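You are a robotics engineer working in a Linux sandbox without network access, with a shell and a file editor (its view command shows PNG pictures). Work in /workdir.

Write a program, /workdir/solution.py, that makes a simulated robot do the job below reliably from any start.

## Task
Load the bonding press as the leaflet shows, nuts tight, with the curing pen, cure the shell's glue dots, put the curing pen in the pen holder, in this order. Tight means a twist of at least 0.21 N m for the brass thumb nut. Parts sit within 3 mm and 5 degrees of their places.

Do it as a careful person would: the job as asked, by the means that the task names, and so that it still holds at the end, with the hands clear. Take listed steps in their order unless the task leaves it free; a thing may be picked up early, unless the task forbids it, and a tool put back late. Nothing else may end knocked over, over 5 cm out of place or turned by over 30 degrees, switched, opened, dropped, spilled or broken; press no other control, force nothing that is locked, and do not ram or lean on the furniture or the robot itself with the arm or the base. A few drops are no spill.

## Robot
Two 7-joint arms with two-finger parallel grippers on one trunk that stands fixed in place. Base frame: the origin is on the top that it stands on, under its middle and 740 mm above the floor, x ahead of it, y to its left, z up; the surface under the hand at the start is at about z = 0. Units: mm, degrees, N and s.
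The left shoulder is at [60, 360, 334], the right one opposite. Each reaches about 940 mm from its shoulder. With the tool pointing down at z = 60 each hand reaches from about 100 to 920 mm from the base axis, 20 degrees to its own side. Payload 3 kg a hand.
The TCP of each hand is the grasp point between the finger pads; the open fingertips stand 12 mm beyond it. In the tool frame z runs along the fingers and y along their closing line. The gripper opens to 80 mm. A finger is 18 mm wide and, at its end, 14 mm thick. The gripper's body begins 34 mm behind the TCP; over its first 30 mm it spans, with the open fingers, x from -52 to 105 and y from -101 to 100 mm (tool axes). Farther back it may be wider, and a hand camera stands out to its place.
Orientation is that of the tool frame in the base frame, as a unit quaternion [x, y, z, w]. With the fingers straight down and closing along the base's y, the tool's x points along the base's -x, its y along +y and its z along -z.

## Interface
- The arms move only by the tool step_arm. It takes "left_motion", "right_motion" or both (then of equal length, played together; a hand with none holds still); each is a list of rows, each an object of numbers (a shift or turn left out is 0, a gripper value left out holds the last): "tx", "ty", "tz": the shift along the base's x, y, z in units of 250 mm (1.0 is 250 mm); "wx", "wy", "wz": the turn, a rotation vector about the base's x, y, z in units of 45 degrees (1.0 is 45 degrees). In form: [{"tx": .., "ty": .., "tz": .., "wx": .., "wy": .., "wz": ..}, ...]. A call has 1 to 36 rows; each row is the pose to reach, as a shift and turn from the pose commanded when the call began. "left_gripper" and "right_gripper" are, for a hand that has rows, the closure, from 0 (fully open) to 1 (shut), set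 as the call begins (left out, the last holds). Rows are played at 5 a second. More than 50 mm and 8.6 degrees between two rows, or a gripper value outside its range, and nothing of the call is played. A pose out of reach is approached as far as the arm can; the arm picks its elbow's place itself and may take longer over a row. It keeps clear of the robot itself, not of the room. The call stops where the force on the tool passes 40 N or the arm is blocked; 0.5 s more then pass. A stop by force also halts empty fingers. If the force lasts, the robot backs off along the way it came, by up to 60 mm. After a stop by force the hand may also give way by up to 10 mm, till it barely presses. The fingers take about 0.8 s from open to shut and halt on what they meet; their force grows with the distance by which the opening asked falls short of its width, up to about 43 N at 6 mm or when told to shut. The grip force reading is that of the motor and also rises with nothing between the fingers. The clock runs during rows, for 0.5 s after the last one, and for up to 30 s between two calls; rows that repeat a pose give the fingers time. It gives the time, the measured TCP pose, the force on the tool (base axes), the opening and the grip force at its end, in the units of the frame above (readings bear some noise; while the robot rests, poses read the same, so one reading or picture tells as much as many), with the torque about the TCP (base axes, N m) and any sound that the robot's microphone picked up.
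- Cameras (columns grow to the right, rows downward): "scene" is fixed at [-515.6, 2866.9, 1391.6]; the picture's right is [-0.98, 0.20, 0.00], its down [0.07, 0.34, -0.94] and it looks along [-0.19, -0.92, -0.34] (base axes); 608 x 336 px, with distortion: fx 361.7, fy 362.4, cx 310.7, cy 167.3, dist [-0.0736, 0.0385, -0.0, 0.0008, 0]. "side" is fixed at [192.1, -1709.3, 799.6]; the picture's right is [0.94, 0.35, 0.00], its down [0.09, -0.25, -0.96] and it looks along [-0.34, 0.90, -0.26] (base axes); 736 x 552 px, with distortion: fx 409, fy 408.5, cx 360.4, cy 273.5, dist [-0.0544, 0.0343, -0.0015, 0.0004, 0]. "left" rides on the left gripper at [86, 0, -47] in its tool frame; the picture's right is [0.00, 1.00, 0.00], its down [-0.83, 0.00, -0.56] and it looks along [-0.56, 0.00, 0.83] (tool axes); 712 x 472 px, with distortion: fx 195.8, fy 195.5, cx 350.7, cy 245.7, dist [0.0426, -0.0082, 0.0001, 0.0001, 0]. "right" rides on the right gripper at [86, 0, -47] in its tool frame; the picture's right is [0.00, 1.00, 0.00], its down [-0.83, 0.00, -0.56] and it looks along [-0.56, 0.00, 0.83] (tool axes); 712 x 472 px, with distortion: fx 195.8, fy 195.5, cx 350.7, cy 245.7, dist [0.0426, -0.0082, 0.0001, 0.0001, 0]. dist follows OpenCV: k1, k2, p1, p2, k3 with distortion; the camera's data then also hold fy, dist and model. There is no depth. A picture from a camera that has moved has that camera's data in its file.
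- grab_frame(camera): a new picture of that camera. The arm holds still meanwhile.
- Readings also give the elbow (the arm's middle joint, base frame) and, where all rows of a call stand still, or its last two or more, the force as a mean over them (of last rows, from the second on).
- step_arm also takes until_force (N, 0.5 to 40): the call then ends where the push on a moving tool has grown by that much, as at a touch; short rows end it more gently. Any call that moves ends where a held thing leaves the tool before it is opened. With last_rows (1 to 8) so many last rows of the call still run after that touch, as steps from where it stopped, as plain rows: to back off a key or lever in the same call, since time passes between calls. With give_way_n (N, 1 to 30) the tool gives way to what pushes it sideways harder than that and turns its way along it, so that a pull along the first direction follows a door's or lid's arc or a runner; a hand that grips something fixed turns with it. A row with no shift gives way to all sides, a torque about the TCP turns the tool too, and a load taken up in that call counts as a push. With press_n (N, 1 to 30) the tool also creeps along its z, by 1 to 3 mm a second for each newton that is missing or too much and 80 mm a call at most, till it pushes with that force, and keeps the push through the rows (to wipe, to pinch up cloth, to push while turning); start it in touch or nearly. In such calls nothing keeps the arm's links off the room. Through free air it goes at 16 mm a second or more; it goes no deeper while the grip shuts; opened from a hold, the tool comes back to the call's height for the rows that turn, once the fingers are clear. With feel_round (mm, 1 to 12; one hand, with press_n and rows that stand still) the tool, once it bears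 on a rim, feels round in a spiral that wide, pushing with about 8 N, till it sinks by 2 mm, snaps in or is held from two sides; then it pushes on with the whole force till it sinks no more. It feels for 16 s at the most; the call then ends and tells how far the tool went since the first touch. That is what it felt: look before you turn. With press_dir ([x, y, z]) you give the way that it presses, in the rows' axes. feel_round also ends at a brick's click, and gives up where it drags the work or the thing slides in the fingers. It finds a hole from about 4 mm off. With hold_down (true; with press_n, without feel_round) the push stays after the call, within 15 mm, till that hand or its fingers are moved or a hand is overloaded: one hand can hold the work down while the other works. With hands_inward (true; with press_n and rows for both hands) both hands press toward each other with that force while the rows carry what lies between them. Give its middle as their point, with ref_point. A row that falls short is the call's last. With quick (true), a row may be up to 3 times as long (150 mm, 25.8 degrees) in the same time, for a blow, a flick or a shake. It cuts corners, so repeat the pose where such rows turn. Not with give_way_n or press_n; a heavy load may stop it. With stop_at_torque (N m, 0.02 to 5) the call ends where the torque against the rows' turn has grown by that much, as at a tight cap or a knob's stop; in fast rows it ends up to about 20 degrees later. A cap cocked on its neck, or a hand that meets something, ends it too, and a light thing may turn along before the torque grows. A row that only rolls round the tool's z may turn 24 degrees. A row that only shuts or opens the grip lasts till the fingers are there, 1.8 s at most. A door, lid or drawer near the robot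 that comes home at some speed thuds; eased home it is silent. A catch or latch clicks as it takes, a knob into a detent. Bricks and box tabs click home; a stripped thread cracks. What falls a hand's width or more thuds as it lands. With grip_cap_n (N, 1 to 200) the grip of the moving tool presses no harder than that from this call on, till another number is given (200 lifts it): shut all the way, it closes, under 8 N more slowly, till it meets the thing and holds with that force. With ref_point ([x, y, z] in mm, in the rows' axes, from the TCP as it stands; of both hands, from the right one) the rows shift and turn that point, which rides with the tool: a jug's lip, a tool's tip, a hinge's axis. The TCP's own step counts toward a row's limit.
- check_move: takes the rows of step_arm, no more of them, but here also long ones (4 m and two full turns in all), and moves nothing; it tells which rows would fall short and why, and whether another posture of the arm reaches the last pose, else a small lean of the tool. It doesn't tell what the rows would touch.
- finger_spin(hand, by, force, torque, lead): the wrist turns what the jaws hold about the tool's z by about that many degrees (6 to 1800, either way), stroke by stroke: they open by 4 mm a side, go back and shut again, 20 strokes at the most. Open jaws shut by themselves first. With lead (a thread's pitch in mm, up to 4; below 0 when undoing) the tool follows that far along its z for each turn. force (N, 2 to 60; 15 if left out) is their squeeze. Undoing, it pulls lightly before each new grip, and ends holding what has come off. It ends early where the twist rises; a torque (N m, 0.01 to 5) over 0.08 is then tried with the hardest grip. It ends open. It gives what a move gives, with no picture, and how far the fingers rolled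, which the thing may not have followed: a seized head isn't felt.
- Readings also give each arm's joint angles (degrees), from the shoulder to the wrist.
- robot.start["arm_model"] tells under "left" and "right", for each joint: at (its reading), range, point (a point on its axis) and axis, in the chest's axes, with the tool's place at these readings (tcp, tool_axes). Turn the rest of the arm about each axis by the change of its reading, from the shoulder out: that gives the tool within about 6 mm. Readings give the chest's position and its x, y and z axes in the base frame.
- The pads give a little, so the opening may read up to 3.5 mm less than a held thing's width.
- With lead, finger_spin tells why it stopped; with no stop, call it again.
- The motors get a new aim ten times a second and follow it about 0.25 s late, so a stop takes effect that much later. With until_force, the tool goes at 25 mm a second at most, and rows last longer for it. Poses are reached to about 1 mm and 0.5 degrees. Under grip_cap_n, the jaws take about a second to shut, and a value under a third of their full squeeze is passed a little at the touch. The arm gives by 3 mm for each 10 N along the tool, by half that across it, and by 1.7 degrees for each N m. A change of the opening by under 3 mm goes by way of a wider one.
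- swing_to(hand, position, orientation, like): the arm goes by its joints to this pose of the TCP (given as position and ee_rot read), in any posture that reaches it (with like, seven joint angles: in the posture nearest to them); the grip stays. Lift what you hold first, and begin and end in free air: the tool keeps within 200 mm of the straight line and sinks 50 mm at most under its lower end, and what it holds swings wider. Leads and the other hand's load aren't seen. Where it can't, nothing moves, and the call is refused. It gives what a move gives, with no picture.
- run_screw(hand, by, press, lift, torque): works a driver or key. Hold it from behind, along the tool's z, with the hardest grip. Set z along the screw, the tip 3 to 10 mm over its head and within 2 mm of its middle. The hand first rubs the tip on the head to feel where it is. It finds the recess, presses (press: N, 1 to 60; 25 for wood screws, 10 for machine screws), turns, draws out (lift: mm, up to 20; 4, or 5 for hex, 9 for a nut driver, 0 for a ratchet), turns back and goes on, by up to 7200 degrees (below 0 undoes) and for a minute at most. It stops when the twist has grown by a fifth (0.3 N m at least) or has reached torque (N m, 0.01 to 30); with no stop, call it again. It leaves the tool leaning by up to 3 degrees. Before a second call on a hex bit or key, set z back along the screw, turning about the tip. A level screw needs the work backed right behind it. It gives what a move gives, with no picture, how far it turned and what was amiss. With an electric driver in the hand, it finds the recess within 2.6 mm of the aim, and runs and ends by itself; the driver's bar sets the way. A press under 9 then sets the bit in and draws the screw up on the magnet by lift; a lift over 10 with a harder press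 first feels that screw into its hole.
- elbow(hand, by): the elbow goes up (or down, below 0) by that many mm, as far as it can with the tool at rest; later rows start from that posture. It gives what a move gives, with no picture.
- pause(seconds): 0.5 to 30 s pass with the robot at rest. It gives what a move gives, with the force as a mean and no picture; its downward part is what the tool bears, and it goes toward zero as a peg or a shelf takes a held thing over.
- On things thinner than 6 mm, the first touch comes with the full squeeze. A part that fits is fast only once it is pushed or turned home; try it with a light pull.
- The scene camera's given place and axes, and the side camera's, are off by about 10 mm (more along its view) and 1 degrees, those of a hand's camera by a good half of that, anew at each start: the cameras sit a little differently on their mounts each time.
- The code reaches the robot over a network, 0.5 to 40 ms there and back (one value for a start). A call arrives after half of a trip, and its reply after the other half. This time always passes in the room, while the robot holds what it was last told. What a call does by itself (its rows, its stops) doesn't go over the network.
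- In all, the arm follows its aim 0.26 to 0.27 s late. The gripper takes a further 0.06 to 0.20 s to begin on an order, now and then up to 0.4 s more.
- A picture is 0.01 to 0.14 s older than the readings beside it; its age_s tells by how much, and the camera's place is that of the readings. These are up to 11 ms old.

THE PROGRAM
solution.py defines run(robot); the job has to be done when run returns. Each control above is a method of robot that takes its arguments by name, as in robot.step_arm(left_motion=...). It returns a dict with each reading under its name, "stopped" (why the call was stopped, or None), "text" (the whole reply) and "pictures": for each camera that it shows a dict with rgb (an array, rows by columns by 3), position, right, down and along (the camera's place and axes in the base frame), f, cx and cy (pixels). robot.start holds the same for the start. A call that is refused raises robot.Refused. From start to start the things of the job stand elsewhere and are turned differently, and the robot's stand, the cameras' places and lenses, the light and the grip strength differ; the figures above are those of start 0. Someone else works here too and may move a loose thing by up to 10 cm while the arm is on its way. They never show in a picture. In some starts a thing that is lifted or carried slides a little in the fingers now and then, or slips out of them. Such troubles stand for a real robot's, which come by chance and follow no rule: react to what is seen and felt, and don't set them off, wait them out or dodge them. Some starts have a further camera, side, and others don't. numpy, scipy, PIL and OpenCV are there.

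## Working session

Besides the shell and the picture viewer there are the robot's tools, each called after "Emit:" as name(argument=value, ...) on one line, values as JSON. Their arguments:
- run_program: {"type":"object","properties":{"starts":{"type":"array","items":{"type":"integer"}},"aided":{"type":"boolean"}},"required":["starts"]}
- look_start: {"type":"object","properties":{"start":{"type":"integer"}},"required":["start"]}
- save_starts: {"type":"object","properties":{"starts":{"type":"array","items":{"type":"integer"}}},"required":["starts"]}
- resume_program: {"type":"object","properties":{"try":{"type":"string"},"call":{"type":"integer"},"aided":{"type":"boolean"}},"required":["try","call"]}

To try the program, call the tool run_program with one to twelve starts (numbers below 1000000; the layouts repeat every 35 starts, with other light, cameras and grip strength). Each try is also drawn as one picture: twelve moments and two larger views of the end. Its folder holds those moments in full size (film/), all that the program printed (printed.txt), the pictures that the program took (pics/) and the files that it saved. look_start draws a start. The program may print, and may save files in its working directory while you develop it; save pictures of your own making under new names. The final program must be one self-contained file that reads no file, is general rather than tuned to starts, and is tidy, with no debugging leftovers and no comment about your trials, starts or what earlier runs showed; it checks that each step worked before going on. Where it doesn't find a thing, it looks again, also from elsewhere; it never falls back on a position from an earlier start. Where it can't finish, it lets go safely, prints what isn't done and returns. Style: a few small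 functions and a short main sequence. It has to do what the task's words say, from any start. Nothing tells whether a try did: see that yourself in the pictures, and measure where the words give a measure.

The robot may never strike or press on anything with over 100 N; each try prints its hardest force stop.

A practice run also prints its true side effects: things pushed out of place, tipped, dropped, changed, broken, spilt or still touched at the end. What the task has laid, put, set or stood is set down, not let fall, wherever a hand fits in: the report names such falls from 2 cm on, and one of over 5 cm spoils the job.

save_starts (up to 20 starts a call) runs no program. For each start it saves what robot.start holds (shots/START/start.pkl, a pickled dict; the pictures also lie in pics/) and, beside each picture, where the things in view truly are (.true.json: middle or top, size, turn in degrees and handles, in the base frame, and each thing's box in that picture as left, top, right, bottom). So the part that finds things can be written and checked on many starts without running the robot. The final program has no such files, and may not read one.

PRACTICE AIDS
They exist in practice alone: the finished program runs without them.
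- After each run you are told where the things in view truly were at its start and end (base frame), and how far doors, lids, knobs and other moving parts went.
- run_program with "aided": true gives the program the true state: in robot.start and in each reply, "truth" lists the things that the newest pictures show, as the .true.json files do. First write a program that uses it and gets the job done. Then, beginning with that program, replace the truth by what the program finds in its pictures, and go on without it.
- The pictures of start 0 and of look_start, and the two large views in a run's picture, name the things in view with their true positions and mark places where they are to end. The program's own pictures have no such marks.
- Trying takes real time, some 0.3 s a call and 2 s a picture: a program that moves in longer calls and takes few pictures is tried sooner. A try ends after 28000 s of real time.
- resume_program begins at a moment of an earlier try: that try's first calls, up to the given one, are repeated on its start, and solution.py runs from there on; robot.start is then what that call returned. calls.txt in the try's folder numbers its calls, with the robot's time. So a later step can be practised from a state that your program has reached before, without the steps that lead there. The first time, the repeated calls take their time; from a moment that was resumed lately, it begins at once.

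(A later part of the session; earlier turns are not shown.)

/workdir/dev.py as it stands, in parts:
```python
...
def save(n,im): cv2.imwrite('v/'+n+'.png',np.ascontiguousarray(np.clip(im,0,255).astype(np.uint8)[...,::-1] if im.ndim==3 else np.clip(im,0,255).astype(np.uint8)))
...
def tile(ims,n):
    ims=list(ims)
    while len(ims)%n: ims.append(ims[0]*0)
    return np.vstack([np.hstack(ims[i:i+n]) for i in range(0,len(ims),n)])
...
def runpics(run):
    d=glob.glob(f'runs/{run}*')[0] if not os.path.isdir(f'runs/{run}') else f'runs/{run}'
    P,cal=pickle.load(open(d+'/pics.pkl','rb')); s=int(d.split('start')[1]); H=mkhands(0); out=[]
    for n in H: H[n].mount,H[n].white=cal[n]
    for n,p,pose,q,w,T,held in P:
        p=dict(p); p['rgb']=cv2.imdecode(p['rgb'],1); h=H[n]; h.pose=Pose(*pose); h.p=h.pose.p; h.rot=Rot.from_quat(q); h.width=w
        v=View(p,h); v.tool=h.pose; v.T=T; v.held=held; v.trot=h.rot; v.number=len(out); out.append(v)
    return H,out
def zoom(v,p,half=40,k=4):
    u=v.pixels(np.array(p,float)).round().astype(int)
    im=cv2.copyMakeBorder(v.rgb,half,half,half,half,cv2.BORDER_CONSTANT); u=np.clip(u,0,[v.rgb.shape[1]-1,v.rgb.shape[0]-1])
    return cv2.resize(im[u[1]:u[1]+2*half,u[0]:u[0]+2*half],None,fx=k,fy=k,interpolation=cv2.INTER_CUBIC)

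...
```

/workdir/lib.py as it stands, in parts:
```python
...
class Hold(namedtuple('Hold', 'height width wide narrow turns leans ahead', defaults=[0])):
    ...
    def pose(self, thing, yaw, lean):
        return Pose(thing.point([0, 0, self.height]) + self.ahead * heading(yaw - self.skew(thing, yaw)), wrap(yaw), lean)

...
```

```bash
cd /workdir && cat src/p5*.py
```

```text
# ---------------------------------------------------------------- handling things

# How a hand stands to look at a place, by merit: its lean, and the slope at which the camera looks ahead.
STANCES = (25, -.2), (45, -.2), (10, .25), (0, .6), (0, 1.)
ASLANT = (0, .6), (0, 1.), (10, .25)
STRAIGHT_DOWN = (10, 0), (25, 0), (45, 0), (0, 0)


def lies_flat(thing):
    return thing.tilt < 4


def can_go_straight(thing):
    """Whether one grip can take a thing to its seat. A plate that has fallen on the press may lie askew."""
    return thing.kind.is_ready and lies_flat(thing) and not (thing.kind is PLATE and is_on_press(thing))


class Worker:
    """Both hands, and what they know of the bench."""

    def __init__(self, robot):
        self.robot = robot
        self.hands = [Hand(robot, 'left'), Hand(robot, 'right')]
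        self.bench = None
        self.failed = []  # the poses at which the fingers did not get hold of a thing
        self.awkward = []  # things as they lay where no hand could take them on from
        self.bumps = 0  # how often a hand has met something on its way
        self.amber = dict.fromkeys(DOTS)  # the glue dots that are still to be cured, each with the first view of it

    # Getting about

    def allows(self, hand, poses):
        """Asks the robot whether the arm can follow the poses without meeting itself."""
        self.clear_way(hand)
        poses = poses if len(poses) <= 36 else [poses[int(k)] for k in np.linspace(0, len(poses) - 1, 36)]
        try:
            return 'every row is in reach' in self.robot.check_move(**{hand.name + '_motion': hand.rows(poses)})['text']
        except self.robot.Refused:
            return False

    def clear_way(self, hand):
        for other in self.hands:
            if other is not hand and not other.parked:
                self.park(other)

    def park(self, hand):
        rest = hand.unpolar(60 * hand.side, 560, 380, 45 * hand.side, 0)
        hand.follow(self.way(hand, rest) or [hand.pose.at_height(380)])
        if hand.p[2] > HIGH:
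            hand.swing_to(rest, AT_REST)
        if hand.error(rest) > 15:
            raise Trouble(f'the {hand.name} hand could not get out of the way')
        hand.parked = True

    def way(self, hand, pose, opening=None):
        if self.bench is None:
            return hand.arc(hand.pose, pose)
        return route(hand, hand.pose, pose, Room(self.bench), max(opening or 0, hand.width), hand.held,
                     HIGH if self.bumps else 100)

    def fly(self, hand, pose, opening=None):
        self.clear_way(hand)
        path = self.way(hand, pose, opening)
        hand.parked = False
        if path and not hand.follow(path, rest=1, opening=opening):
            if hand.held:
                self.check_width(hand)
            self.bumps += 1
            if self.bumps > 4:
                raise GiveUp('something keeps being in the way')
        if hand.error(pose) > 15:
            raise Trouble(f'the {hand.name} hand could not get to {pose.p.round()}')

    # Looking

    def look_from(self, hand, pose):
        with suppress(Trouble):  # a picture from short of that pose does as well
            self.fly(hand, pose, 80)
        return hand.look()

    def view_of(self, hand, p, height, swing=0, stances=STANCES):
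        """A picture of a place from that far above it, the hand swung round by about so much; None if out of reach."""
        room = Room(self.bench)
        for (lean, slope), extra in product(stances, (0, 25, -25, 55, -55)):
            pose = Pose(p, bearing(p - hand.base) + swing + extra, lean)
            pose = pose.shifted(height * (UP - slope * heading(pose.yaw)) - pose.rot.apply(CAMERA))
            if hand.slack(pose) > 0 and room(pose, 80) >= 8 and room.shows(p, pose):
                path = route(hand, hand.pose, pose, room, 80)
                if path and self.allows(hand, path):
                    return self.look_from(hand, pose)
        return None

    def views_of(self, p, height, swings, stances=STANCES):
        """Pictures of a place from several sides, by the hand that is at work if it can."""
        views = []
        for hand in sorted(self.hands, key=lambda hand: gap(p, hand.base) + 300 * hand.parked):
            views += [view for swing in swings[len(views):] if (view := self.view_of(hand, p, height, swing, stances))]
        return views

    def survey(self, stations):
        """Pictures of the whole bench from above."""
        views = []
        for hand in self.hands:
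            for azimuth, radius, lean in stations:
                views.append(self.look_from(hand, hand.unpolar(azimuth * hand.side, radius, HIGH, 45 * hand.side, lean)))
            if hand.white is None:
                hand.white = bench_colour([view for view in views if view.hand is hand])
        return views

    def get_bearings(self):
        """Finds the press, calibrates both cameras on it, and finds everything else."""
        for hand in self.hands:
            hand.follow([hand.pose.at_height(max(hand.p[2], HIGH))])
        views = self.survey(STATIONS)
        p, yaw = find_press(views)
        self.bench = Bench(Thing(PRESS, p, turn(yaw)), self.hands)
        self.bench.low += 130  # nothing else is known yet, so keep above the height of the pen
        close = []
        for hand in self.hands[::-1]:
            close += [view for height, swing, first in ((300, 0, 0), (230, -70, 2), (160, 0, 2), (230, 70, 2))
                      if (view := self.view_of(hand, p + UP * DECK, height, swing, STANCES[first:] + STANCES[:first]))]
        p, yaw = calibrate(close + over(views, p), p, yaw)
        self.bench = Bench(Thing(PRESS, p, turn(yaw)), self.hands)
        if not self.bench.take_stock(views):
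            views += self.survey(OTHER_STATIONS)
            self.bench = Bench(self.bench.press, self.hands)
            self.bench.take_stock(views)
        if not self.bench.pen_home:
            raise Trouble('the curing pen is not in sight')

    def find(self, kind, views, charts):
        """Looks closely at what may be a thing of a kind. Where it is one, notes how it lies."""
        for guess in self.bench.spot(kind, views, charts, 2, .6)[:3]:
            p = min((at_height(guess.p, chart.level) for chart in charts), key=lambda p: abs(p[2] - guess.p[2]))
            self.bench.things.append(guess)
            close = self.views_of(p, 150, (40, -40)) + self.views_of(p, 110, (40, -40), ASLANT)
            self.bench.things.remove(guess)
            reach = 30 + .6 * guess.kind.solids[0][2]
            things = self.bench.spot(kind, close or views, [Chart(p, (reach, reach), 2)], 1, .9)
            again = measure(guess.kind, p, guess.yaw, close or views)
            if guess.score > 1.4 * guess.kind.sure and again.score > .6 * guess.kind.sure:
                things.append(again)
            if things:
                self.bench.things.append(replace(max(things, key=merit), checked=True))
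                return

    def check_seats(self, kind):
        """Looks whether a thing has come to sit in a place that was empty. One that is a little off is pushed home."""
        for _ in range(4):
            seats = self.bench.seats(kind)
            views = self.views_of(np.mean([seat.p for seat in seats], 0), 200 if kind is PEN else 170, (0, 60, -60))
            thing, seat = max(((measure_at(seat, views), seat) for seat in seats), key=lambda pair: pair[0].score)
            if sits_in(thing, seat):
                self.bench.things.append(seat)
                return
            if not (is_nearly_in(thing, seat) and self.nudge(thing, seat)):
                return

    def check_pins(self):
        """Looks after any pin that no longer stands in its hole."""
        views = self.views_of(self.bench.press.point([0, 0, DECK]), 190, (0,), STRAIGHT_DOWN)
        for pin in self.bench.placed(PIN):
            if has_come_out(pin, views):
                self.find_again(pin)

    def find_near(self, kind, p, reach=170):
        """Looks for a thing round where it was: in its place, on the bench and on the press."""
        if any(gap(p, seat.p) < 60 for seat in self.bench.seats(kind)):
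            self.check_seats(kind)
        if self.bench.lacks(kind):
            views, chart = self.views_of(at_height(p, 0), 270, (0, 60, -60)), Chart(at_height(p, 0), (reach, reach), 2)
            if kind is GLASS and views:
                self.bench.note_racks(views, chart)
            self.find(kind, views, [chart] + self.bench.levels())

    def find_again(self, thing, shift=0):
        self.bench.things.remove(thing)
        self.find_near(thing.kind.upright, thing.p + shift)

    def loose(self, kind):
        """The things of a kind that lie about; looks over the whole bench again if none is known."""
        for stations in OTHER_STATIONS, STATIONS:
            if not self.bench.loose(kind):
                self.find(kind, self.survey(stations), [self.bench.top] + self.bench.levels())
        if not self.bench.loose(kind):
            raise GiveUp(f'no {kind.name} is to be found')
        return self.bench.loose(kind)

    def recheck(self, thing, view):
        """Measures a thing afresh. If it is gone from its place, looks for it and reports the trouble."""
        kind = thing.kind
        p, rot, score = fit(kind.edges, thing.p, thing.rot, [view], kind.moves, 1.)
        if score > kind.sure and gap(p, thing.p) < 3.5:
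            thing.p, thing.rot = p, rot
        elif not (thing.checked and score > kind.sure / 3):
            self.find_again(thing)
            raise Trouble(f'the {kind.name} is not where it was')
        thing.checked = False

    # Taking and setting down

    def hover(self, room, pose, opening):
        """A pose short of a grip, from which the camera sees the thing."""
        near = pose.shifted(30 * UP)
        back = near.shifted(-70 * pose.rot.apply(UP))
        return back if room.along(back, near, opening) >= min(4, room(pose, opening)) else near.shifted(70 * UP)

    def way_in(self, hand, pose, opening, room, onward=()):
        """The way down to a pose if the robot says that it can go there, and on from there; else None."""
        there = route(hand, hand.pose, self.hover(room, pose, opening), room, opening)
        there = there and there + [pose.shifted(30 * UP), pose]
        return there if there and self.allows(hand, there + list(onward)) else None

    def has_failed(self, pose):
        return sum(gap(pose.p, other.p) < 4 and abs(wrap(pose.yaw - other.yaw, 180)) < 25 for other in self.failed) > 1

    def choose(self, thing, goals, holds):
        """The best grip that the robot says it can make, or None."""
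        room, refusals = Room(self.bench, [thing]), Counter()
        for _, grip in grips(self.hands, thing, goals, holds, room):
            hand, hold, _, take, put, goal = grip
            taking, putting = (hand, round(take.yaw), take.lean), (hand, round(put.yaw), round(put.lean), goal)
            if refusals[taking] or refusals[putting] > 1 or refusals[hand] > 60 or self.has_failed(take):
                continue
            if not (there := self.way_in(hand, take, hold.wide, room)):
                refusals.update([taking, hand])
                continue
            lifted, over = take.shifted(thing.kind.drop * UP), put.shifted(goal.kind.drop * UP)
            onward = route(hand, lifted, over, room, hold.width, hold.load(thing, take))
            if onward and self.allows(hand, there + [lifted] + onward + [put]):
                return grip
            refusals.update([putting, hand])
        return None

    def aim(self, hand, goal):
        """The best pose in which the hand can bring what it holds to the goal, or None."""
        for end, planned in (hand.grip.goal, hand.grip.put), (hand.grip.thing, hand.grip.take):
            if goal.kind is end.kind and np.linalg.norm(goal.p - end.p) < 3:
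                return pose_for(hand.held, goal, planned.yaw)
        options = puts(hand, hand.held, goal, hand.grip.hold.narrow, Room(self.bench))
        for _, pose in sorted(options, key=lambda option: option[0] + abs(wrap(option[1].yaw - hand.pose.yaw)) / 10):
            path = self.way(hand, pose.shifted(goal.kind.drop * UP))
            if path and self.allows(hand, path + [pose]):
                return pose
        return None

    def bring_over(self, hand, goal):
        if not (pose := self.aim(hand, goal)):
            raise Trouble(f'the {hand.name} hand cannot bring the {goal.kind.name} there')
        self.fly(hand, pose.shifted(goal.kind.drop * UP))

    def close_on(self, hand, pose, hold):
        """Lowers the open fingers round a thing and shuts them; False, with the hand clear again, if they miss it."""
        hand.follow([pose.shifted(30 * UP), pose.shifted(22 * UP)], speed=25)
        hand.settle(pose.shifted(22 * UP))
        if hand.follow([pose.shifted(1.5 * UP)], speed=5, until_force=6) and hand.settle(pose):
            hand.set_opening(0)
            if -3.5 < hand.width - hold.width < 1.5:
                return True
        self.let_go(hand, hold.wide)
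        self.failed.append(pose)
        return False

    def take(self, grip):
        """Looks once more, grips the thing and lifts it."""
        hand, hold, thing, planned = grip[:4]
        self.fly(hand, self.hover(Room(self.bench, [thing]), planned, hold.wide), hold.wide)
        yaw = thing.yaw
        if thing.kind.edges:
            self.recheck(thing, hand.look())
        pose = hold.pose(thing, planned.yaw + wrap(thing.yaw - yaw, 180) * bool(hold.turns), planned.lean)
        if not self.close_on(hand, pose, hold):
            self.find_again(thing)
            raise Trouble(f'the fingers did not get hold of the {thing.kind.name}')
        hand.held, hand.grip = hold.load(thing, hand.pose), grip
        self.bench.things.remove(thing)
        hand.follow([pose.shifted(thing.kind.drop * UP)], speed=8)
        self.check_width(hand)

    def let_go(self, hand, opening):
        if not hand.set_opening(opening):
            raise Trouble(f'the fingers of the {hand.name} hand did not open')
        hand.held = None
        hand.follow([hand.pose.shifted(12 * UP)], speed=6)
        hand.follow([hand.pose.shifted(45 * UP)], speed=25)

    def has_lost(self, hand):
        return hand.width < hand.grip.hold.width - 4.5 or 'left the' in (hand.stopped or '')

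    def check_width(self, hand):
        if self.has_lost(hand):
            raise Trouble(f'the {hand.held.kind.name} slipped out of the fingers')

    def check_hold(self, hand):
        """Measures how far a held thing has slid down in the fingers."""
        self.check_width(hand)
        load, kind = hand.held.out_of(hand), hand.held.kind
        if not kind.then:
            places = [load.p - slip * UP for slip in (0, 4, 8)]
            p, _, score = best_fit(IN_HAND.get(kind, kind.edges), places, [load.rot], [hand.look()], RISE, 1.)
            if score > kind.sure / 2 and abs(p[2] - load.p[2]) > 1.3:
                hand.held = replace(load, p=p).within(hand)

    def is_down(self, hand, goal):
        def low_enough():
            return hand.held.out_of(hand).taken_as(goal.kind).p[2] < goal.p[2] + goal.kind.play

        self.check_width(hand)
        if not low_enough():
            self.check_hold(hand)
        return low_enough()

    def lower(self, hand, goal):
        """Lowers a held thing till it bears. Where it sticks, presses; where it lands on a rim, feels for the way in."""
        self.check_hold(hand)
        pose = pose_for(hand.held, goal, hand.pose.yaw)
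        start = pose.shifted((goal.kind.entry if goal.placed else 8) * UP)
        hand.follow([start], speed=12)
        hand.settle(start, .35)
        end = pose.at_height(max(pose.p[2] - 6, RIM_CLEAR if goal.kind is DISPLAY and goal.placed else 0))
        hand.follow([end], speed=2.5, until_force=4)
        for options in [{'press_n': 7}, {'press_n': 10, 'feel_round': 4}][:1 + goal.placed]:
            if self.is_down(hand, goal):
                return True
            hand.step([{}] * 6, press_dir=[0, 0, -1], **options)
        return self.is_down(hand, goal) or not goal.placed

    def carry(self, hand, goal):
        """Takes a held thing to its goal and lowers it there."""
        self.bring_over(hand, goal)
        height = hand.p[2]
        for _ in range(2):
            if self.lower(hand, goal):
                return
            hand.follow([hand.pose.at_height(height)], speed=10)
        raise Trouble(f'the {goal.kind.name} would not go into its place')

    def set_down(self, hand, goal):
        self.carry(hand, goal)
        self.let_go(hand, hand.grip.hold.narrow)
        self.bench.things.append(goal)

    def put_back(self, hand):
        """Sets a held thing down on the bench, where it came from if that can be; the pen goes into its holder."""
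        origin = hand.grip.thing
        goals = self.bench.seats(PEN) if origin.kind.upright is PEN else [] if is_on_press(origin) else [origin]
        goals += free_spots(self.bench, origin, origin.kind)
        self.set_down(hand, next((goal for goal in goals if self.aim(hand, goal)), origin))

    def slide(self, thing, shift):
        """Bears on a thing with the fingertips and slides it; False where no hand can."""
        room = Room(self.bench, [thing])
        for hand, opening, pose in islice(touches(self.hands, thing, shift, room), 30):
            if self.way_in(hand, pose, opening, room, [pose.shifted(shift / 2), pose.shifted(shift)]):
                self.fly(hand, self.hover(room, pose, opening), opening)
                if not thing.placed:
                    self.recheck(thing, hand.look())
                hand.follow([pose.shifted(30 * UP), pose.shifted(22 * UP)], speed=25)
                hand.settle(pose.shifted(22 * UP), 1.)
                hand.follow([pose.shifted(-12 * UP)], speed=3, until_force=2)
                steps = int(np.linalg.norm(shift) / 4) + 1
                for count in np.diff([*range(0, steps, 33), steps]):
                    path = [hand.pose.shifted(shift * max(k, 0) / steps) for k in range(-2, count + 1)]
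                    hand.step(hand.rows(path), press_n=11, press_dir=[0, 0, -1])
                hand.follow([hand.pose.shifted(40 * UP)], speed=12)
                return True
        return False

    def nudge(self, thing, seat):
        """Brings home a thing that is a little off its place: the pen by its top, others under the fingertips."""
        shift = at_height(seat.p - thing.p, 0)
        if thing.kind is not PEN:
            return self.slide(replace(thing, placed=True), shift + heading(bearing(shift)))
        if grip := self.choose(replace(thing, rot=turn(bearing(shift))), [seat], [HOLDS[PEN][0]._replace(turns=(0, 180))]):
            self.fly(grip.hand, grip.take.shifted(40 * UP), grip.hold.wide)
            if self.close_on(grip.hand, grip.take, grip.hold):
                grip.hand.follow([grip.take.shifted(shift)], speed=3, rest=2)
                self.let_go(grip.hand, grip.hold.wide)
        return bool(grip)

    def stopovers(self, thing, kind, holds):
        """Places where a thing can be set down as a kind and easily be taken on from, the best first."""
        room, prices = Room(self.bench, [thing]), {}
        spots = [spot for spot in free_spots(self.bench, thing, kind)
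                 if not any(other.kind is kind and gap(other.p, spot.p) < 30 for other in self.awkward)]
        for spot in dict.fromkeys(grip.goal for _, grip in grips(self.hands, thing, spots, holds, room)):
            goals = self.bench.seats(kind.upright) if kind.is_ready else turned_about(kind.then, spot.p)
            prices |= {spot: price for price, _ in grips(self.hands, spot, goals, HOLDS[kind], room)[:1]}
            if len(prices) > 11:
                break
        return sorted(prices, key=prices.get)

    def move_aside(self, thing, kind, holds):
        """Sets a thing down on a stopover, as its own kind or rolled over into the next; False where no hand can."""
        if not (grip := lies_flat(thing) and self.choose(thing, self.stopovers(thing, kind, holds), holds)):
            return False
        self.take(grip)
        self.set_down(grip.hand, grip.goal)
        if kind is not thing.kind and kind.edges:
            self.find_again(grip.goal)
        return True

    def bring_out(self, thing):
        """Rolls a fallen thing over, or moves a thing to where it is more easily taken; False where no hand can."""
        kind = thing.kind
        if not kind.is_ready and self.move_aside(thing, kind.then, HOLDS[kind]):
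            return True
        self.awkward.append(thing)
        if self.move_aside(thing, kind, all_holds(kind)):
            return True
        if kind.solids[0][4] < 20:  # nothing that would topple
            room = Room(self.bench, [thing])
            for shift, ways in slides(self.bench, self.hands, thing)[:40]:
                if any(self.way_in(hand, pose, hold.wide, room) for _, hand, hold, pose in ways) and self.slide(thing, shift):
                    self.find_again(thing, shift * .7)
                    return True
        return False

    def pick_for(self, goals):
        """Takes up a thing of the goals' kind, in a grip that will do for one of them."""
        kind = goals[0].kind
        for _ in range(8):
            for thing in sorted(self.loose(kind), key=lambda thing: (thing.kind is kind, gap(thing.p, self.bench.press.p))):
                if grip := can_go_straight(thing) and self.choose(thing, goals, HOLDS[thing.kind]):
                    self.take(grip)
                    return grip
                if self.bring_out(thing):
                    break
            else:
                if not any(map(self.bring_out, in_the_way(self.bench, self.hands, thing))):
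                    self.find_again(thing)
        raise GiveUp(f'no hand can get at the {kind.name}')

    def recover(self):
        """Puts back what a hand still holds, or looks for what it has lost."""
        for hand in self.hands:
            if hand.held and self.has_lost(hand):
                kind, p, hand.held = hand.held.kind.upright, hand.p, None
                hand.follow([hand.pose.shifted(40 * UP)], speed=15)
                known = len(self.bench.things)
                self.find_near(kind, p)
                for thing in self.bench.things[known:]:  # what has fallen into its place is taken up and set down properly
                    thing.placed = thing.placed and not self.choose(thing, [thing], HOLDS[kind])
            elif hand.held:
                self.put_back(hand)
                self.find_again(self.bench.things[-1])

    def finish(self):
        """Lets go of anything that is still held, and takes the hands out of the way."""
        for hand in self.hands:
            with suppress(Trouble, GiveUp):
                if hand.held and not self.has_lost(hand):
                    self.put_back(hand)
            with suppress(Trouble):
                if hand.held:
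                    hand.follow([hand.pose.at_height(0)], speed=5, until_force=3)
                    self.let_go(hand, hand.grip.hold.narrow)
                if not hand.parked:
                    self.park(hand)
```

```bash
cd /workdir && cat src/p6*.py; cat h_log.py; cat lg; cat dev.py
```

```text
# ---------------------------------------------------------------- the job

def place(worker, hand, seat):
    """Sets a held thing into its place and looks whether it sits there."""
    worker.set_down(hand, seat)
    if not sits_in(measure_at(seat, [hand.look()]), seat):
        worker.find_again(seat)
    if any(gap(seat.p, empty.p) < 1 for empty in worker.bench.seats(seat.kind)):
        raise Trouble(f'the {seat.kind.name} does not sit in its place')


def load(worker, kind):
    """Fills the places of a kind, after that of any pin that has come out."""
    while seats := worker.bench.seats(PIN) or worker.bench.seats(kind):
        grip = worker.pick_for(seats)
        place(worker, grip.hand, grip.goal)
        if grip.goal.kind in (SHELL, GLASS, PLATE):
            worker.check_pins()


def spin(worker, hand, nut, by, **limit):
    """Turns the nut that is between the fingers, lets go and sees how far down it is. Tells what stopped it, if anything."""
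    hand.call(hand.robot.finger_spin, hand=hand.name, by=min(by, 1260), lead=PITCH, force=SPIN_GRIP, **limit)
    stopped = hand.stopped or ''
    worker.let_go(hand, hand.width)
    hand.unwind()
    places = [at_height(nut.p, z) for z in (NUT_SEAT, 102, STUD_START)]
    p, _, score = best_fit(NUT.edges, places, [nut.rot], [hand.look()], RISE, 1.)
    if score < NUT.sure / 2:
        p, _, score = best_fit(NUT.edges, places, [nut.rot], worker.views_of(nut.p, 130, (0, 70), STANCES[::-1]), RISE, 1.)
    if score < NUT.sure / 2:
        worker.find_again(nut)
        raise Trouble('a thumb nut is not on its stud')
    nut.p = p
    return stopped


def grip_nut(worker, nut):
    """Takes hold of a nut on its stud."""
    grip = worker.choose(nut, [nut], HOLDS[NUT])
    if not grip:
        raise GiveUp('no hand can get at a thumb nut')
    worker.fly(grip.hand, grip.take.shifted(40 * UP), grip.hold.wide)
    if not worker.close_on(grip.hand, grip.take.at_height(max(grip.take.p[2], NUT_SEAT + 15.5)), grip.hold):
        raise Trouble('the fingers did not get hold of a thumb nut')
    return grip.hand


def withstands(worker, nut, twist):
    """Turns a nut on slowly with the hardest grip, and tells whether the twist rises that high."""
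    hand = grip_nut(worker, nut)
    hand.step([{}] * 3)
    borne = hand.reply[hand.name + '_torque'][2]
    hand.step(hand.rows([hand.pose._replace(yaw=hand.pose.yaw - 2.5 * k) for k in range(1, 29)]), stop_at_torque=max(twist - borne, .05))
    firm = 'torque' in (hand.stopped or '')
    worker.let_go(hand, HOLDS[NUT][0].narrow)
    return firm


def is_tight(worker, nut):
    return withstands(worker, nut, TWIST) or withstands(worker, nut, LEAST_TWIST)


def start_nuts(worker):
    while seats := worker.bench.seats(NUT):
        grip = worker.pick_for(seats)
        worker.carry(grip.hand, grip.goal)
        worker.bench.things.append(grip.goal)
        spin(worker, grip.hand, grip.goal, 1080)


def tighten_nuts(worker):
    """Runs both nuts down to just above the plate, so that it stays level, and then tightens them in turn."""
    start_nuts(worker)
    first, second = worker.bench.placed(NUT)
    for nut in second, first:
        for _ in range(3):
            if nut.p[2] < NUT_SEAT + .6 or spin(worker, grip_nut(worker, nut), nut, (nut.p[2] - NUT_SEAT) / PITCH * 360):
                break
    for _ in range(5):
        for nut in first, second:
            spin(worker, grip_nut(worker, nut), nut, 720, torque=TWIST)
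        if is_tight(worker, first) and is_tight(worker, second):
            break
    else:
        raise GiveUp('a thumb nut does not get tight')
    if max(first.p[2], second.p[2]) > NUT_SEAT + 4:
        raise GiveUp('a thumb nut is stuck above the plate')


def is_pale(worker, dot):
    """Tells whether a glue dot, seen through its ring in the plate, looks less red than at the first look."""
    p = worker.bench.press.point([*dot, SHELL_RIM])
    if not (before := worker.amber[dot]):
        if not (views := worker.views_of(p, 125, (0,), STRAIGHT_DOWN)):
            raise Trouble('a glue dot is not in sight')
        worker.amber[dot] = views[0]
        return False
    points = Chart(p, (2.5, 2.5), .25).points(0)
    colours = [view.sample(np.float32(view.rgb), points).mean((0, 1)) for view in (before, worker.look_from(before.hand, before.pose))]
    globals()['PALE'] = np.log(colours[1] / colours[0]) @ [-1, .5, .5], colours
    return np.log(colours[1] / colours[0]) @ [-1, .5, .5] > .02


def shine_on(worker, hand, spot):
    """Holds the pen's tip over a glue dot."""
    worker.bring_over(hand, spot)
    worker.check_hold(hand)
    pose = pose_for(hand.held, spot, hand.pose.yaw)
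    hand.follow([pose], speed=8, until_force=4)
    hand.settle(pose)
    hand.call(worker.robot.pause, seconds=4.5)
    hand.follow([pose.shifted(35 * UP)], speed=15)


def cure(worker):
    """Cures the dots that are still amber and puts the pen back, till all of them are pale."""
    for _ in range(4):
        load(worker, PEN)
        for dot in list(worker.amber):
            if is_pale(worker, dot):
                del worker.amber[dot]
        if not worker.amber:
            return
        spots = [Thing(PEN, worker.bench.press.point([*dot, NUT_SEAT + 10]), turn(0)) for dot in worker.amber]
        spots.sort(key=lambda spot: -abs(spot.p[1]) + spot.p[0])  # the one next to an arm's base decides the grip
        hand = worker.pick_for(spots[:1]).hand
        for spot in spots:
            shine_on(worker, hand, spot)
        place(worker, hand, worker.bench.seats(PEN)[0])
    raise GiveUp('a glue dot still looks amber')


STEPS = [('finding the press and the parts', Worker.get_bearings),
         *((f'loading the {kind.name}' + 's' * (kind is PIN), load, kind) for kind in (PIN, SHELL, DISPLAY, GLASS, PLATE)),
         ('tightening the nuts', tighten_nuts),
         ('curing the glue dots and putting the pen back', cure)]


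def retry(worker, step, *arguments):
    for _ in range(10):
        try:
            worker.recover()
            return step(worker, *arguments)
        except Trouble as trouble:
            print('Trying again:', trouble)
    raise GiveUp('it kept going wrong')


def run(robot):
    worker = Worker(robot)
    for number, (_, *step) in enumerate(STEPS):
        try:
            retry(worker, *step)
        except GiveUp as reason:
            print(f'Stopped, since {reason}. Not done:', ', '.join(name for name, *_ in STEPS[number:]))
            break
    worker.finish()
# ---- development log
import re, time, pickle, traceback
np.set_printoptions(precision=1, suppress=True, linewidth=200)
LOG = open('log.txt', 'w'); DEPTH = [0]; TRUTH = []; PICS = []; T0 = time.time(); CLOCK = [0]; AIDED = [0]
TN = {'locating pin': 'locating pin', 'shell': 'grey cover shell', 'display': 'green display', 'glass': 'cover glass',
      'pressure plate': 'black pressure plate', 'thumb nut': 'brass thumb nut', 'curing pen': 'curing pen', 'fallen pin': 'locating pin', 'fallen pen': 'curing pen'}
def say(*a): print(f'{CLOCK[0]:5.0f} ' + ' ' * DEPTH[0] + ' '.join(map(str, a)), file=LOG, flush=True)
def brief(x):
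    if isinstance(x, Pose): return f'({x.p[0]:.1f},{x.p[1]:.1f},{x.p[2]:.1f} y{wrap(x.yaw):.0f} l{x.lean:.0f})'
    if isinstance(x, Thing): return f'<{x.kind.name.split()[-1]} {x.p}' + (f' y{x.yaw:.1f}' if x.kind.period else '') + (f' t{x.tilt:.1f}' if x.tilt > .3 else '') + (f' s{x.score:.2f} m{x.mark:.2f}>' if x.score else '>')
    if isinstance(x, Grip): return f'[{x.hand.name[0]} w{x.hold.wide} {brief(x.take)}->{brief(x.put)}]'
    if isinstance(x, (Hand, Kind)): return x.name
    if isinstance(x, (Worker, Bench, Room, Chart, Hold)): return ''
    if isinstance(x, View): return f'#{x.number}'
    if isinstance(x, (float, np.floating)): return f'{x:.2f}'
    if isinstance(x, Rot): return ''
    if isinstance(x, np.ndarray): return str(x)
    if isinstance(x, (list, tuple)): return '[' + ' '.join(brief(y) for y in x[:1 if x and isinstance(x[0], Thing) and not x[0].score else 6]) + ']'
    return str(x)
def truth_of(kind, p):
    ts = [t for t in TRUTH if t['name'] == TN.get(kind.upright.name)]
    if not ts: return ''
    t = min(ts, key=lambda t: np.linalg.norm(np.array(t['centre']) - p))
    return f"TRUE{t['centre']} y{t['yaw']} t{t['tilt']} z{t['foot_top_z']}"
def traced(owner, name, after=None):
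    f = getattr(owner, name) if owner else globals()[name]
    def g(*a, **k):
        say(name, *filter(None, map(brief, a))); DEPTH[0] += 1
        try: r = f(*a, **k)
        except (Trouble, GiveUp) as e: say('!!', name, e); raise
        finally: DEPTH[0] -= 1
        note = after(r, *a) if after else ''
        if r is not None or note: say(' ->', brief(r) if r is not None else '', note)
        return r
    setattr(owner, name, g) if owner else globals().__setitem__(name, g)
_look = Hand.look
def look(h):
    r = h.robot.grab_frame(camera=h.name); v = View(r['pictures'][h.name], h); v.number = len(PICS); TRUTH[:] = r.get('truth', [])
    p = dict(v.picture); p['rgb'] = cv2.imencode('.png', p['rgb'])[1]
    PICS.append((h.name, p, tuple(h.pose), h.rot.as_quat(), h.width, list(TRUTH), (h.held.kind.name, h.held.p, h.held.rot.as_quat()) if h.held else None))
    return v
Hand.look = look
_read = Hand.read
def read(h, reply):
    _read(h, reply); CLOCK[0] = reply['clock']
    if 'fingers rolled' in reply: say('SPUN', brief(h.pose), 'rolled', reply['fingers rolled'], 'strokes', reply.get('strokes'), reply[h.name + '_joint angles'], reply[h.name + '_torque'], reply.get('sound', ''))
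    for l in reply['text'].split('\n'):
        if re.match('sound|heard|microphone', l): say('SOUND', l[:100])
    far = [l[:200] for l in reply['text'].split('\n') if 'out of reach' in l]
    if h.stopped or far: say('STOP', h.name[0], brief(h.pose), 'F', reply[h.name + '_wrist_force'], re.sub(r'stopped in row |\(\w+ hand\)|the force on the tool changed.*|; the comm.*', '', h.stopped or '')[:120], *far, reply[h.name + '_joint angles'] if far else '')
Hand.read = read
def mid(h): return h.p + h.rot.apply(h.held.point([0, 0, max(s[4] for s in h.held.kind.solids) / 2]))
traced(Worker, 'recheck', lambda r, w, t, v: brief(t) + truth_of(t.kind, t.p))
traced(Worker, 'take', lambda r, w, g: f'width {g.hand.width} force {g.hand.reply[g.hand.name + "_finger_force"]}')
traced(Worker, 'check_hold', lambda r, w, h: f'#{len(PICS)-1} w{h.width} held {h.held.p} centre {mid(h)} ' + truth_of(h.held.kind, h.p))
traced(Worker, 'lower', lambda r, w, h, *a: brief(h.pose) + f" F{h.reply[h.name + '_wrist_force']}")
traced(Worker, 'get_bearings', lambda r, w: '\n'.join(map(brief, w.bench.fixed[:1] + w.bench.fixed[5:] + w.bench.things)) + str([h.mount for h in w.hands]) + str(calibrate.info))
def found(r, w, kind, *a):
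    ts = {(tuple(t['centre']), t['yaw'], t['tilt'], tuple(t['foot_top_z'])) for P in PICS[-3:] for t in P[5] if t['name'] == TN[kind.name]}
    return 'KNOWN ' + ' '.join(t.kind.name.replace(' ', '_') + brief(t) + 'P' * t.placed for t in w.bench.things[-1:] if t.kind.upright is kind) + ' TRUE ' + ' '.join(str(t) for t in ts if all(gap(t[0], k.p) > 4 for k in w.bench.things[:-1] if k.kind.upright is kind))
traced(Worker, 'find_near', found)
for n in ('choose', 'bring_out', 'move_aside', 'slide', 'survey', 'put_back', 'check_pins', 'nudge'): traced(Worker, n)
traced(Bench, 'search')
traced(None, 'measure_at', lambda r, g, v: f'off {r.p - g.p} ' + truth_of(g.kind, g.p))
traced(None, 'spin', lambda r, w, h, g, *a: brief(g) + truth_of(g.kind, g.p) + f' j7 {h.joints[6]}')
PALE = 0, ''
traced(None, 'is_pale', lambda r, *a: f'{PALE[0]:.3f} {PALE[1]}')
for n in ('load', 'cure'): traced(None, n)
traced(None, 'withstands', lambda r, w, n, t: str([h.reply[h.name + '_torque'][2] for h in w.hands if not h.parked]))
STEPS = [(n, globals().get(f.__name__) or getattr(Worker, f.__name__), *a) for n, f, *a in STEPS]
_W = Worker.__init__
def W(w, robot): _W(w, robot); globals()['WORKER'] = w
Worker.__init__ = W
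_run = run
def run(robot):
    AIDED[0] = 'truth' in robot.start
    import cProfile, pstats
    prof = cProfile.Profile()
    try: prof.runcall(_run, robot)
    except Exception: say(traceback.format_exc()); print(traceback.format_exc()[-600:])
    if AIDED[0] and 'probe' in globals():
        try: probe(WORKER)
        except Exception: say(traceback.format_exc())
    pstats.Stats(prof, stream=open('prof.txt', 'w')).sort_stats('cumtime').print_stats(45)
    say('END', round(time.time() - T0))
    pickle.dump((PICS, {h.name: (h.mount, h.white) for h in WORKER.hands}), open('pics.pkl', 'wb'))
#!/bin/bash
# lg run [from-pattern] [width]
grep -v "^ *[0-9]* *search\|check_hold \(left\|right\)$\| take \[\| recheck <\| measure_at <\| lower \(left\|right\)\|STATE\| measure_nut " runs/$1*/log.txt | sed -n "/${2:-.}/,\$p" | sed 's/locating //; s/: it sank and bears again.*/ sank/' | cut -c1-${3:-170}
import pickle,glob,time,sys,os
from lib import *
np.set_printoptions(precision=2,suppress=True,linewidth=160)
def mkhands(s=0):
    class Rb: pass
    rb=Rb(); rb.start=pickle.load(open(f'shots/{s%35}/start.pkl','rb'))
    return {n:Hand(rb,n) for n in ('left','right')}
def load(s,run='01[67]'):
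    log,truth=pickle.load(open(glob.glob(f'runs/{run}_start{s}/log.pkl')[0],'rb')); H=mkhands(s); out=[]
    for tag,n,p,pose,w in log:
        p=dict(p); p['rgb']=cv2.imdecode(p['rgb'],1); H[n].pose=Pose(*pose); H[n].width=w; H[n].p=H[n].pose.p
        H[n].rot=Rot.from_matrix(np.array([p['right'],p['down'],p['along']]).T@np.array([[0,1,0],[-.8277,0,-.5611],[-.5611,0,.8277]]))
        v=View(p,H[n]); v.tool=H[n].pose; v.tag=tag; out.append(v)
    return H,out,truth
def save(n,im): cv2.imwrite('v/'+n+'.png',np.ascontiguousarray(np.clip(im,0,255).astype(np.uint8)[...,::-1] if im.ndim==3 else np.clip(im,0,255).astype(np.uint8)))
def ortho(v,c,z,hx,hy,res,im=None):
    a,b=np.meshgrid(np.arange(-hx,hx+1e-6,res),np.arange(-hy,hy+1e-6,res),indexing='ij')
    uv=v.pixels(np.stack([c[0]+a,c[1]+b,z+0*a],-1)).astype(np.float32)
    return cv2.remap(v.rgb if im is None else im,uv[...,0],uv[...,1],cv2.INTER_CUBIC)
def tile(ims,n):
    ims=list(ims)
    while len(ims)%n: ims.append(ims[0]*0)
    return np.vstack([np.hstack(ims[i:i+n]) for i in range(0,len(ims),n)])
STARTS=[0,1,2,3,4,5,6,7,8,9,10,11,12,13,33]

def loadc(s):
    H,V,T=load(s); q,y,c=pickle.load(open('cal.pkl','rb'))[s]
    for n in H: H[n].mount,H[n].white=c[n]
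    return H,V,T,(q,y)
def tof(T,v): 
    ts=[t for t in T if t['name']==v.tag]; return min(ts,key=lambda t:gap(t['centre'],v.tool.p))
STARTS.remove(12)

def runpics(run):
    d=glob.glob(f'runs/{run}*')[0] if not os.path.isdir(f'runs/{run}') else f'runs/{run}'
    P,cal=pickle.load(open(d+'/pics.pkl','rb')); s=int(d.split('start')[1]); H=mkhands(0); out=[]
    for n in H: H[n].mount,H[n].white=cal[n]
    for n,p,pose,q,w,T,held in P:
        p=dict(p); p['rgb']=cv2.imdecode(p['rgb'],1); h=H[n]; h.pose=Pose(*pose); h.p=h.pose.p; h.rot=Rot.from_quat(q); h.width=w
        v=View(p,h); v.tool=h.pose; v.T=T; v.held=held; v.trot=h.rot; v.number=len(out); out.append(v)
    return H,out
def zoom(v,p,half=40,k=4):
    u=v.pixels(np.array(p,float)).round().astype(int)
    im=cv2.copyMakeBorder(v.rgb,half,half,half,half,cv2.BORDER_CONSTANT); u=np.clip(u,0,[v.rgb.shape[1]-1,v.rgb.shape[0]-1])
    return cv2.resize(im[u[1]:u[1]+2*half,u[0]:u[0]+2*half],None,fx=k,fy=k,interpolation=cv2.INTER_CUBIC)

KINDS={k.name:k for k in (PIN,SHELL,DISPLAY,GLASS,PLATE,NUT,PEN)}
TN = {'locating pin': 'locating pin', 'shell': 'grey cover shell', 'display': 'green display', 'glass': 'cover glass',
      'pressure plate': 'black pressure plate', 'thumb nut': 'brass thumb nut', 'curing pen': 'curing pen'}
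def true_near(v,kind,p):
    ts=[t for t in v.T if t['name']==TN[kind.name]]
    return min(ts,key=lambda t:np.linalg.norm(np.array(t['centre'])-p)) if ts else None

ALLK={k.name:k for k in vars(sys.modules['lib']).values() if isinstance(k,Kind)}
def loadstate(run):
    S=pickle.load(open(f'states/{run}.pkl','rb'))
    class Rb: pass
    rb=Rb(); rb.start=S['start']; w=Worker(rb); mk=lambda f:Thing(ALLK[f[0]],f[1],Rot.from_quat(f[2]),f[3],placed=f[4])
    b=w.bench=Bench(mk(S['fixed'][0]),w.hands); b.fixed=[mk(f) for f in S['fixed']]; b.things=[mk(f) for f in S['things']]; b.low=np.float32(cv2.imdecode(S['low'],0)); b.pen_home=mk(S['pen'])
    for h in w.hands:
        h.pose=h.unpolar(60*h.side,560,380,45*h.side,0); h.p=h.pose.p; h.rot=h.pose.rot; h.parked=True
    return w
def plan_view(b,c=None,half=(330,560),k=1.5):
    c=b.press.p if c is None else c
    ch=Chart((c[0],c[1],0),half,2/k); h=b.heights()[b.cells(ch.points(0))]
    im=cv2.applyColorMap(np.uint8(np.sqrt(np.minimum(h,200)/200)*255),cv2.COLORMAP_JET)[...,::-1].copy(); im[h==0]=230
    return im[::-1,::-1]
```

```bash
cd /workdir && ./lg 047_start93 "load shell" 230 | grep -v -- '-> \[\] ' | head -110
```

```text
  330 load shell
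  330  choose <shell [438.9 -82.6   0. ] y2.6 s0.68 m0.66> [<shell [ 275.4 -149.9   64. ] y90.0>] [ ]
  330   -> [l w76 (438.9,-82.6,16.0 y-177 l10)->(275.4,-149.9,80.0 y-90 l10)] 
  333    ->  <shell [438.7 -82.2   0. ] y2.6 s0.68 m0.66>TRUE[438.0, -82.0, 7.0] y3.0 t0 z[0.0, 13.0]
  348   ->  width 57.1 force 39.7
  351    ->  #45 w57.1 held [-2.7  0.  16.7] centre [ 275.1 -149.9  115.8] TRUE[275.0, -150.0, 116.0] y90.0 t0 z[109.0, 122.0]
  359   STOP l (276.1,-149.6,81.2 y-90 l10) F [0.1, 1.0, 0.1] 11 :  
  359   -> True (276.1,-149.6,81.2 y-90 l10) F[0.1, 1.0, 0.1]
  362   -> <shell [ 276.8 -149.3   64. ] y90.0 s0.72 m0.00> off [1.4 0.6 0. ] TRUE[276.0, -150.0, 71.0] y90.0 t0 z[64.0, 77.0]
  362  check_pins
  365 load display
  365  choose <display [290.4 318.2   0. ] y86.0 s0.65 m0.77> [<display [ 275.4 -149.9   67. ] y90.0>] [ ]
  365  bring_out <display [290.4 318.2   0. ] y86.0 s0.65 m0.77>
  365   move_aside <display [290.4 318.2   0. ] y86.0 s0.65 m0.77> display [     ]
  365    choose <display [290.4 318.2   0. ] y86.0 s0.65 m0.77> [<display [380.  330.1   0. ] y120.0>] [     ]
  406     -> [r w44 (290.4,318.2,16.0 y86 l0)->(430.0,-29.9,16.0 y60 l-0)] 
  418      ->  <display [289.2 318.1   0. ] y85.5 s0.65 m0.77>TRUE[289.0, 318.0, 5.0] y86.0 t0 z[0.0, 9.0]
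  432     ->  width 25.0 force 40.1
  436      ->  #49 w25.0 held [-0.3  0.  15.9] centre [430.9 -29.9  37.8] TRUE[431.0, -30.0, 38.0] y60.0 t0 z[33.0, 43.0]
  442     STOP r (430.1,-29.8,16.1 y60 l-0) F [-0.8, -0.7, 0.3] 6 :  
  442     -> True (430.1,-29.8,16.1 y60 l-0) F[-0.8, -0.7, 0.3]
  446    -> True 
  446   -> True 
  446  choose <display [430.  -29.9   0. ] y60.0> [<display [ 275.4 -149.9   67. ] y90.0>] [ ]
  454   -> [l w44 (430.0,-29.9,16.0 y-120 l0)->(275.4,-149.9,83.0 y-90 l-0)] 
  463    ->  <display [431.  -29.8   0. ] y60.2>TRUE[431.0, -30.0, 5.0] y60.0 t0 z[0.0, 9.0]
  476   ->  width 24.6 force 40.0
  479    ->  #51 w24.6 held [ 0.9  0.  16.2] centre [ 275.8 -151.1  106. ] TRUE[276.0, -151.0, 106.0] y90.0 t0 z[101.0, 111.0]
  485   -> True (275.3,-150.9,89.0 y-90 l-1) F[0.2, -0.5, 0.7]
  488   -> <display [ 277.4 -154.4   62.8] y90.2 t4.2 s0.57 m0.00> off [ 2.  -4.5 -4.2] TRUE[277.0, -151.0, 72.0] y90.0 t0 z[67.0, 76.0]
  488  find_near display [ 275.4 -149.9   67. ]
  499    -> <display [ 278.4 -150.7   67.4] y90.0 t6.6 s0.56 m0.00> off [ 2.9 -0.8  0.4] TRUE[277.0, -151.0, 72.0] y90.0 t0 z[67.0, 76.0]
  499   nudge <display [ 278.4 -150.7   67.4] y90.0 t6.6 s0.56 m0.00> <display [ 275.4 -149.9   67. ] y90.0>
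  499    slide <display [ 278.4 -150.7   67.4] y90.0 t6.6 s0.56 m0.00> [-3.9  1.   0. ]
  521     STOP l (277.1,-150.6,88.5 y-113 l-0) F [0.1, -0.4, -0.8] 10 :  
  523     STOP l (275.9,-150.6,88.7 y-113 l-0) F [-0.9, -0.7, 0.5] 5 : the force on the tool passed its limit at 40 N (the readings are from after the stop) 
  524     -> True 
  524    -> True 
  534    -> <display [ 276.4 -150.7   67.9] y89.6 t8.9 s0.58 m0.00> off [ 1.  -0.8  0.9] TRUE[275.0, -151.0, 72.0] y90.0 t0 z[67.0, 76.0]
  534   nudge <display [ 276.4 -150.7   67.9] y89.6 t8.9 s0.58 m0.00> <display [ 275.4 -149.9   67. ] y90.0>
  534    slide <display [ 276.4 -150.7   67.9] y89.6 t8.9 s0.58 m0.00> [-1.8  1.4  0. ]
  559     STOP l (274.9,-150.2,88.4 y-113 l0) F [0.6, -0.2, 0.1] 10 :  
  562     -> True 
  562    -> True 
  571    -> <display [ 275.4 -150.4   67.9] y89.6 t9.1 s0.59 m0.00> off [ 0.  -0.5  0.9] TRUE[274.0, -151.0, 72.0] y90.0 t0 z[67.0, 76.0]
  571   nudge <display [ 275.4 -150.4   67.9] y89.6 t9.1 s0.59 m0.00> <display [ 275.4 -149.9   67. ] y90.0>
  571    slide <display [ 275.4 -150.4   67.9] y89.6 t9.1 s0.59 m0.00> [0.  1.5 0. ]
  594     STOP l (274.3,-150.7,88.5 y-113 l0) F [0.0, 0.0, -0.4] 10 :  
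  596     -> True 
  596    -> True 
  606    -> <display [ 275.8 -149.7   68. ] y89.6 t8.4 s0.57 m0.00> off [0.3 0.2 1. ] TRUE[274.0, -150.0, 72.0] y90.0 t0 z[67.0, 76.0]
  606   nudge <display [ 275.8 -149.7   68. ] y89.6 t8.4 s0.57 m0.00> <display [ 275.4 -149.9   67. ] y90.0>
  606    slide <display [ 275.8 -149.7   68. ] y89.6 t8.4 s0.57 m0.00> [-1.1 -0.9  0. ]
  632     STOP l (274.9,-149.4,88.3 y-113 l0) F [-0.2, -0.1, 0.0] 10 :  
  635     -> True 
  635    -> True 
  645    -> [<display [ 275.2 -150.8   77. ] y88.0 s0.30 m0.79>] 
  661   ->  KNOWN  TRUE ((274.0, -149.0, 72.0), 89.0, 0, (67.0, 76.0))
  661  !! load the display does not sit in its place
  661 load display
  661  survey [[60 300 25] [30 400 10] [5 500 5] [-20 270 30] [-30 470 5] [-60 400 15]]
  716   -> [#72 #73 #74 #75 #76 #77] 
  716   -> [<display [ 271.7 -148.6   77. ] y87.8 s0.33 m0.71>] 
  731  survey [[45 330 20] [18 480 15] [0 330 20] [-14 480 15] [-45 520 15] [-40 330 20]]
  786   -> [#90 #91 #92 #93 #94 #95] 
  786   -> [<display [ 277.3 -144.4   77. ] y88.8 s0.32 m0.64> <display [ 275.9 -164.6   77. ] y88.3 s0.21 m0.33>] 
  818  !! load no display is to be found
  826 END 1007
```

```bash
cd /workdir && python -u - <<E
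from dev import *
H,V=runpics('047_start93')
print(len(V))
ims=[]
for k in (52,53,54,55,56,57,58,59):
    v=V[k]; print(k,v.hand.name,v.pose.p,round(v.pose.yaw),round(v.pose.lean))
    ims.append(zoom(v,(275,-150,76),70,2.5) if 0 else cv2.resize(zoom(v,(275,-150,76),70,3),(350,350)))
save('a',tile(ims,4))
E
```

```text
112
52 left [ 276.  -150.7  146.1] -90 -1
53 left [ 310.5 -234.9  158.7] -67 25
54 left [ 367.4 -160.6  157.5] -7 25
55 left [ 256.4 -241.3  157.2] -102 25
56 left [ 310.6 -233.5  158.8] -67 25
57 left [ 368.1 -162.3  158. ] -7 25
58 left [ 254.9 -240.9  158.8] -102 25
59 left [ 311.  -236.4  158.1] -67 25
```

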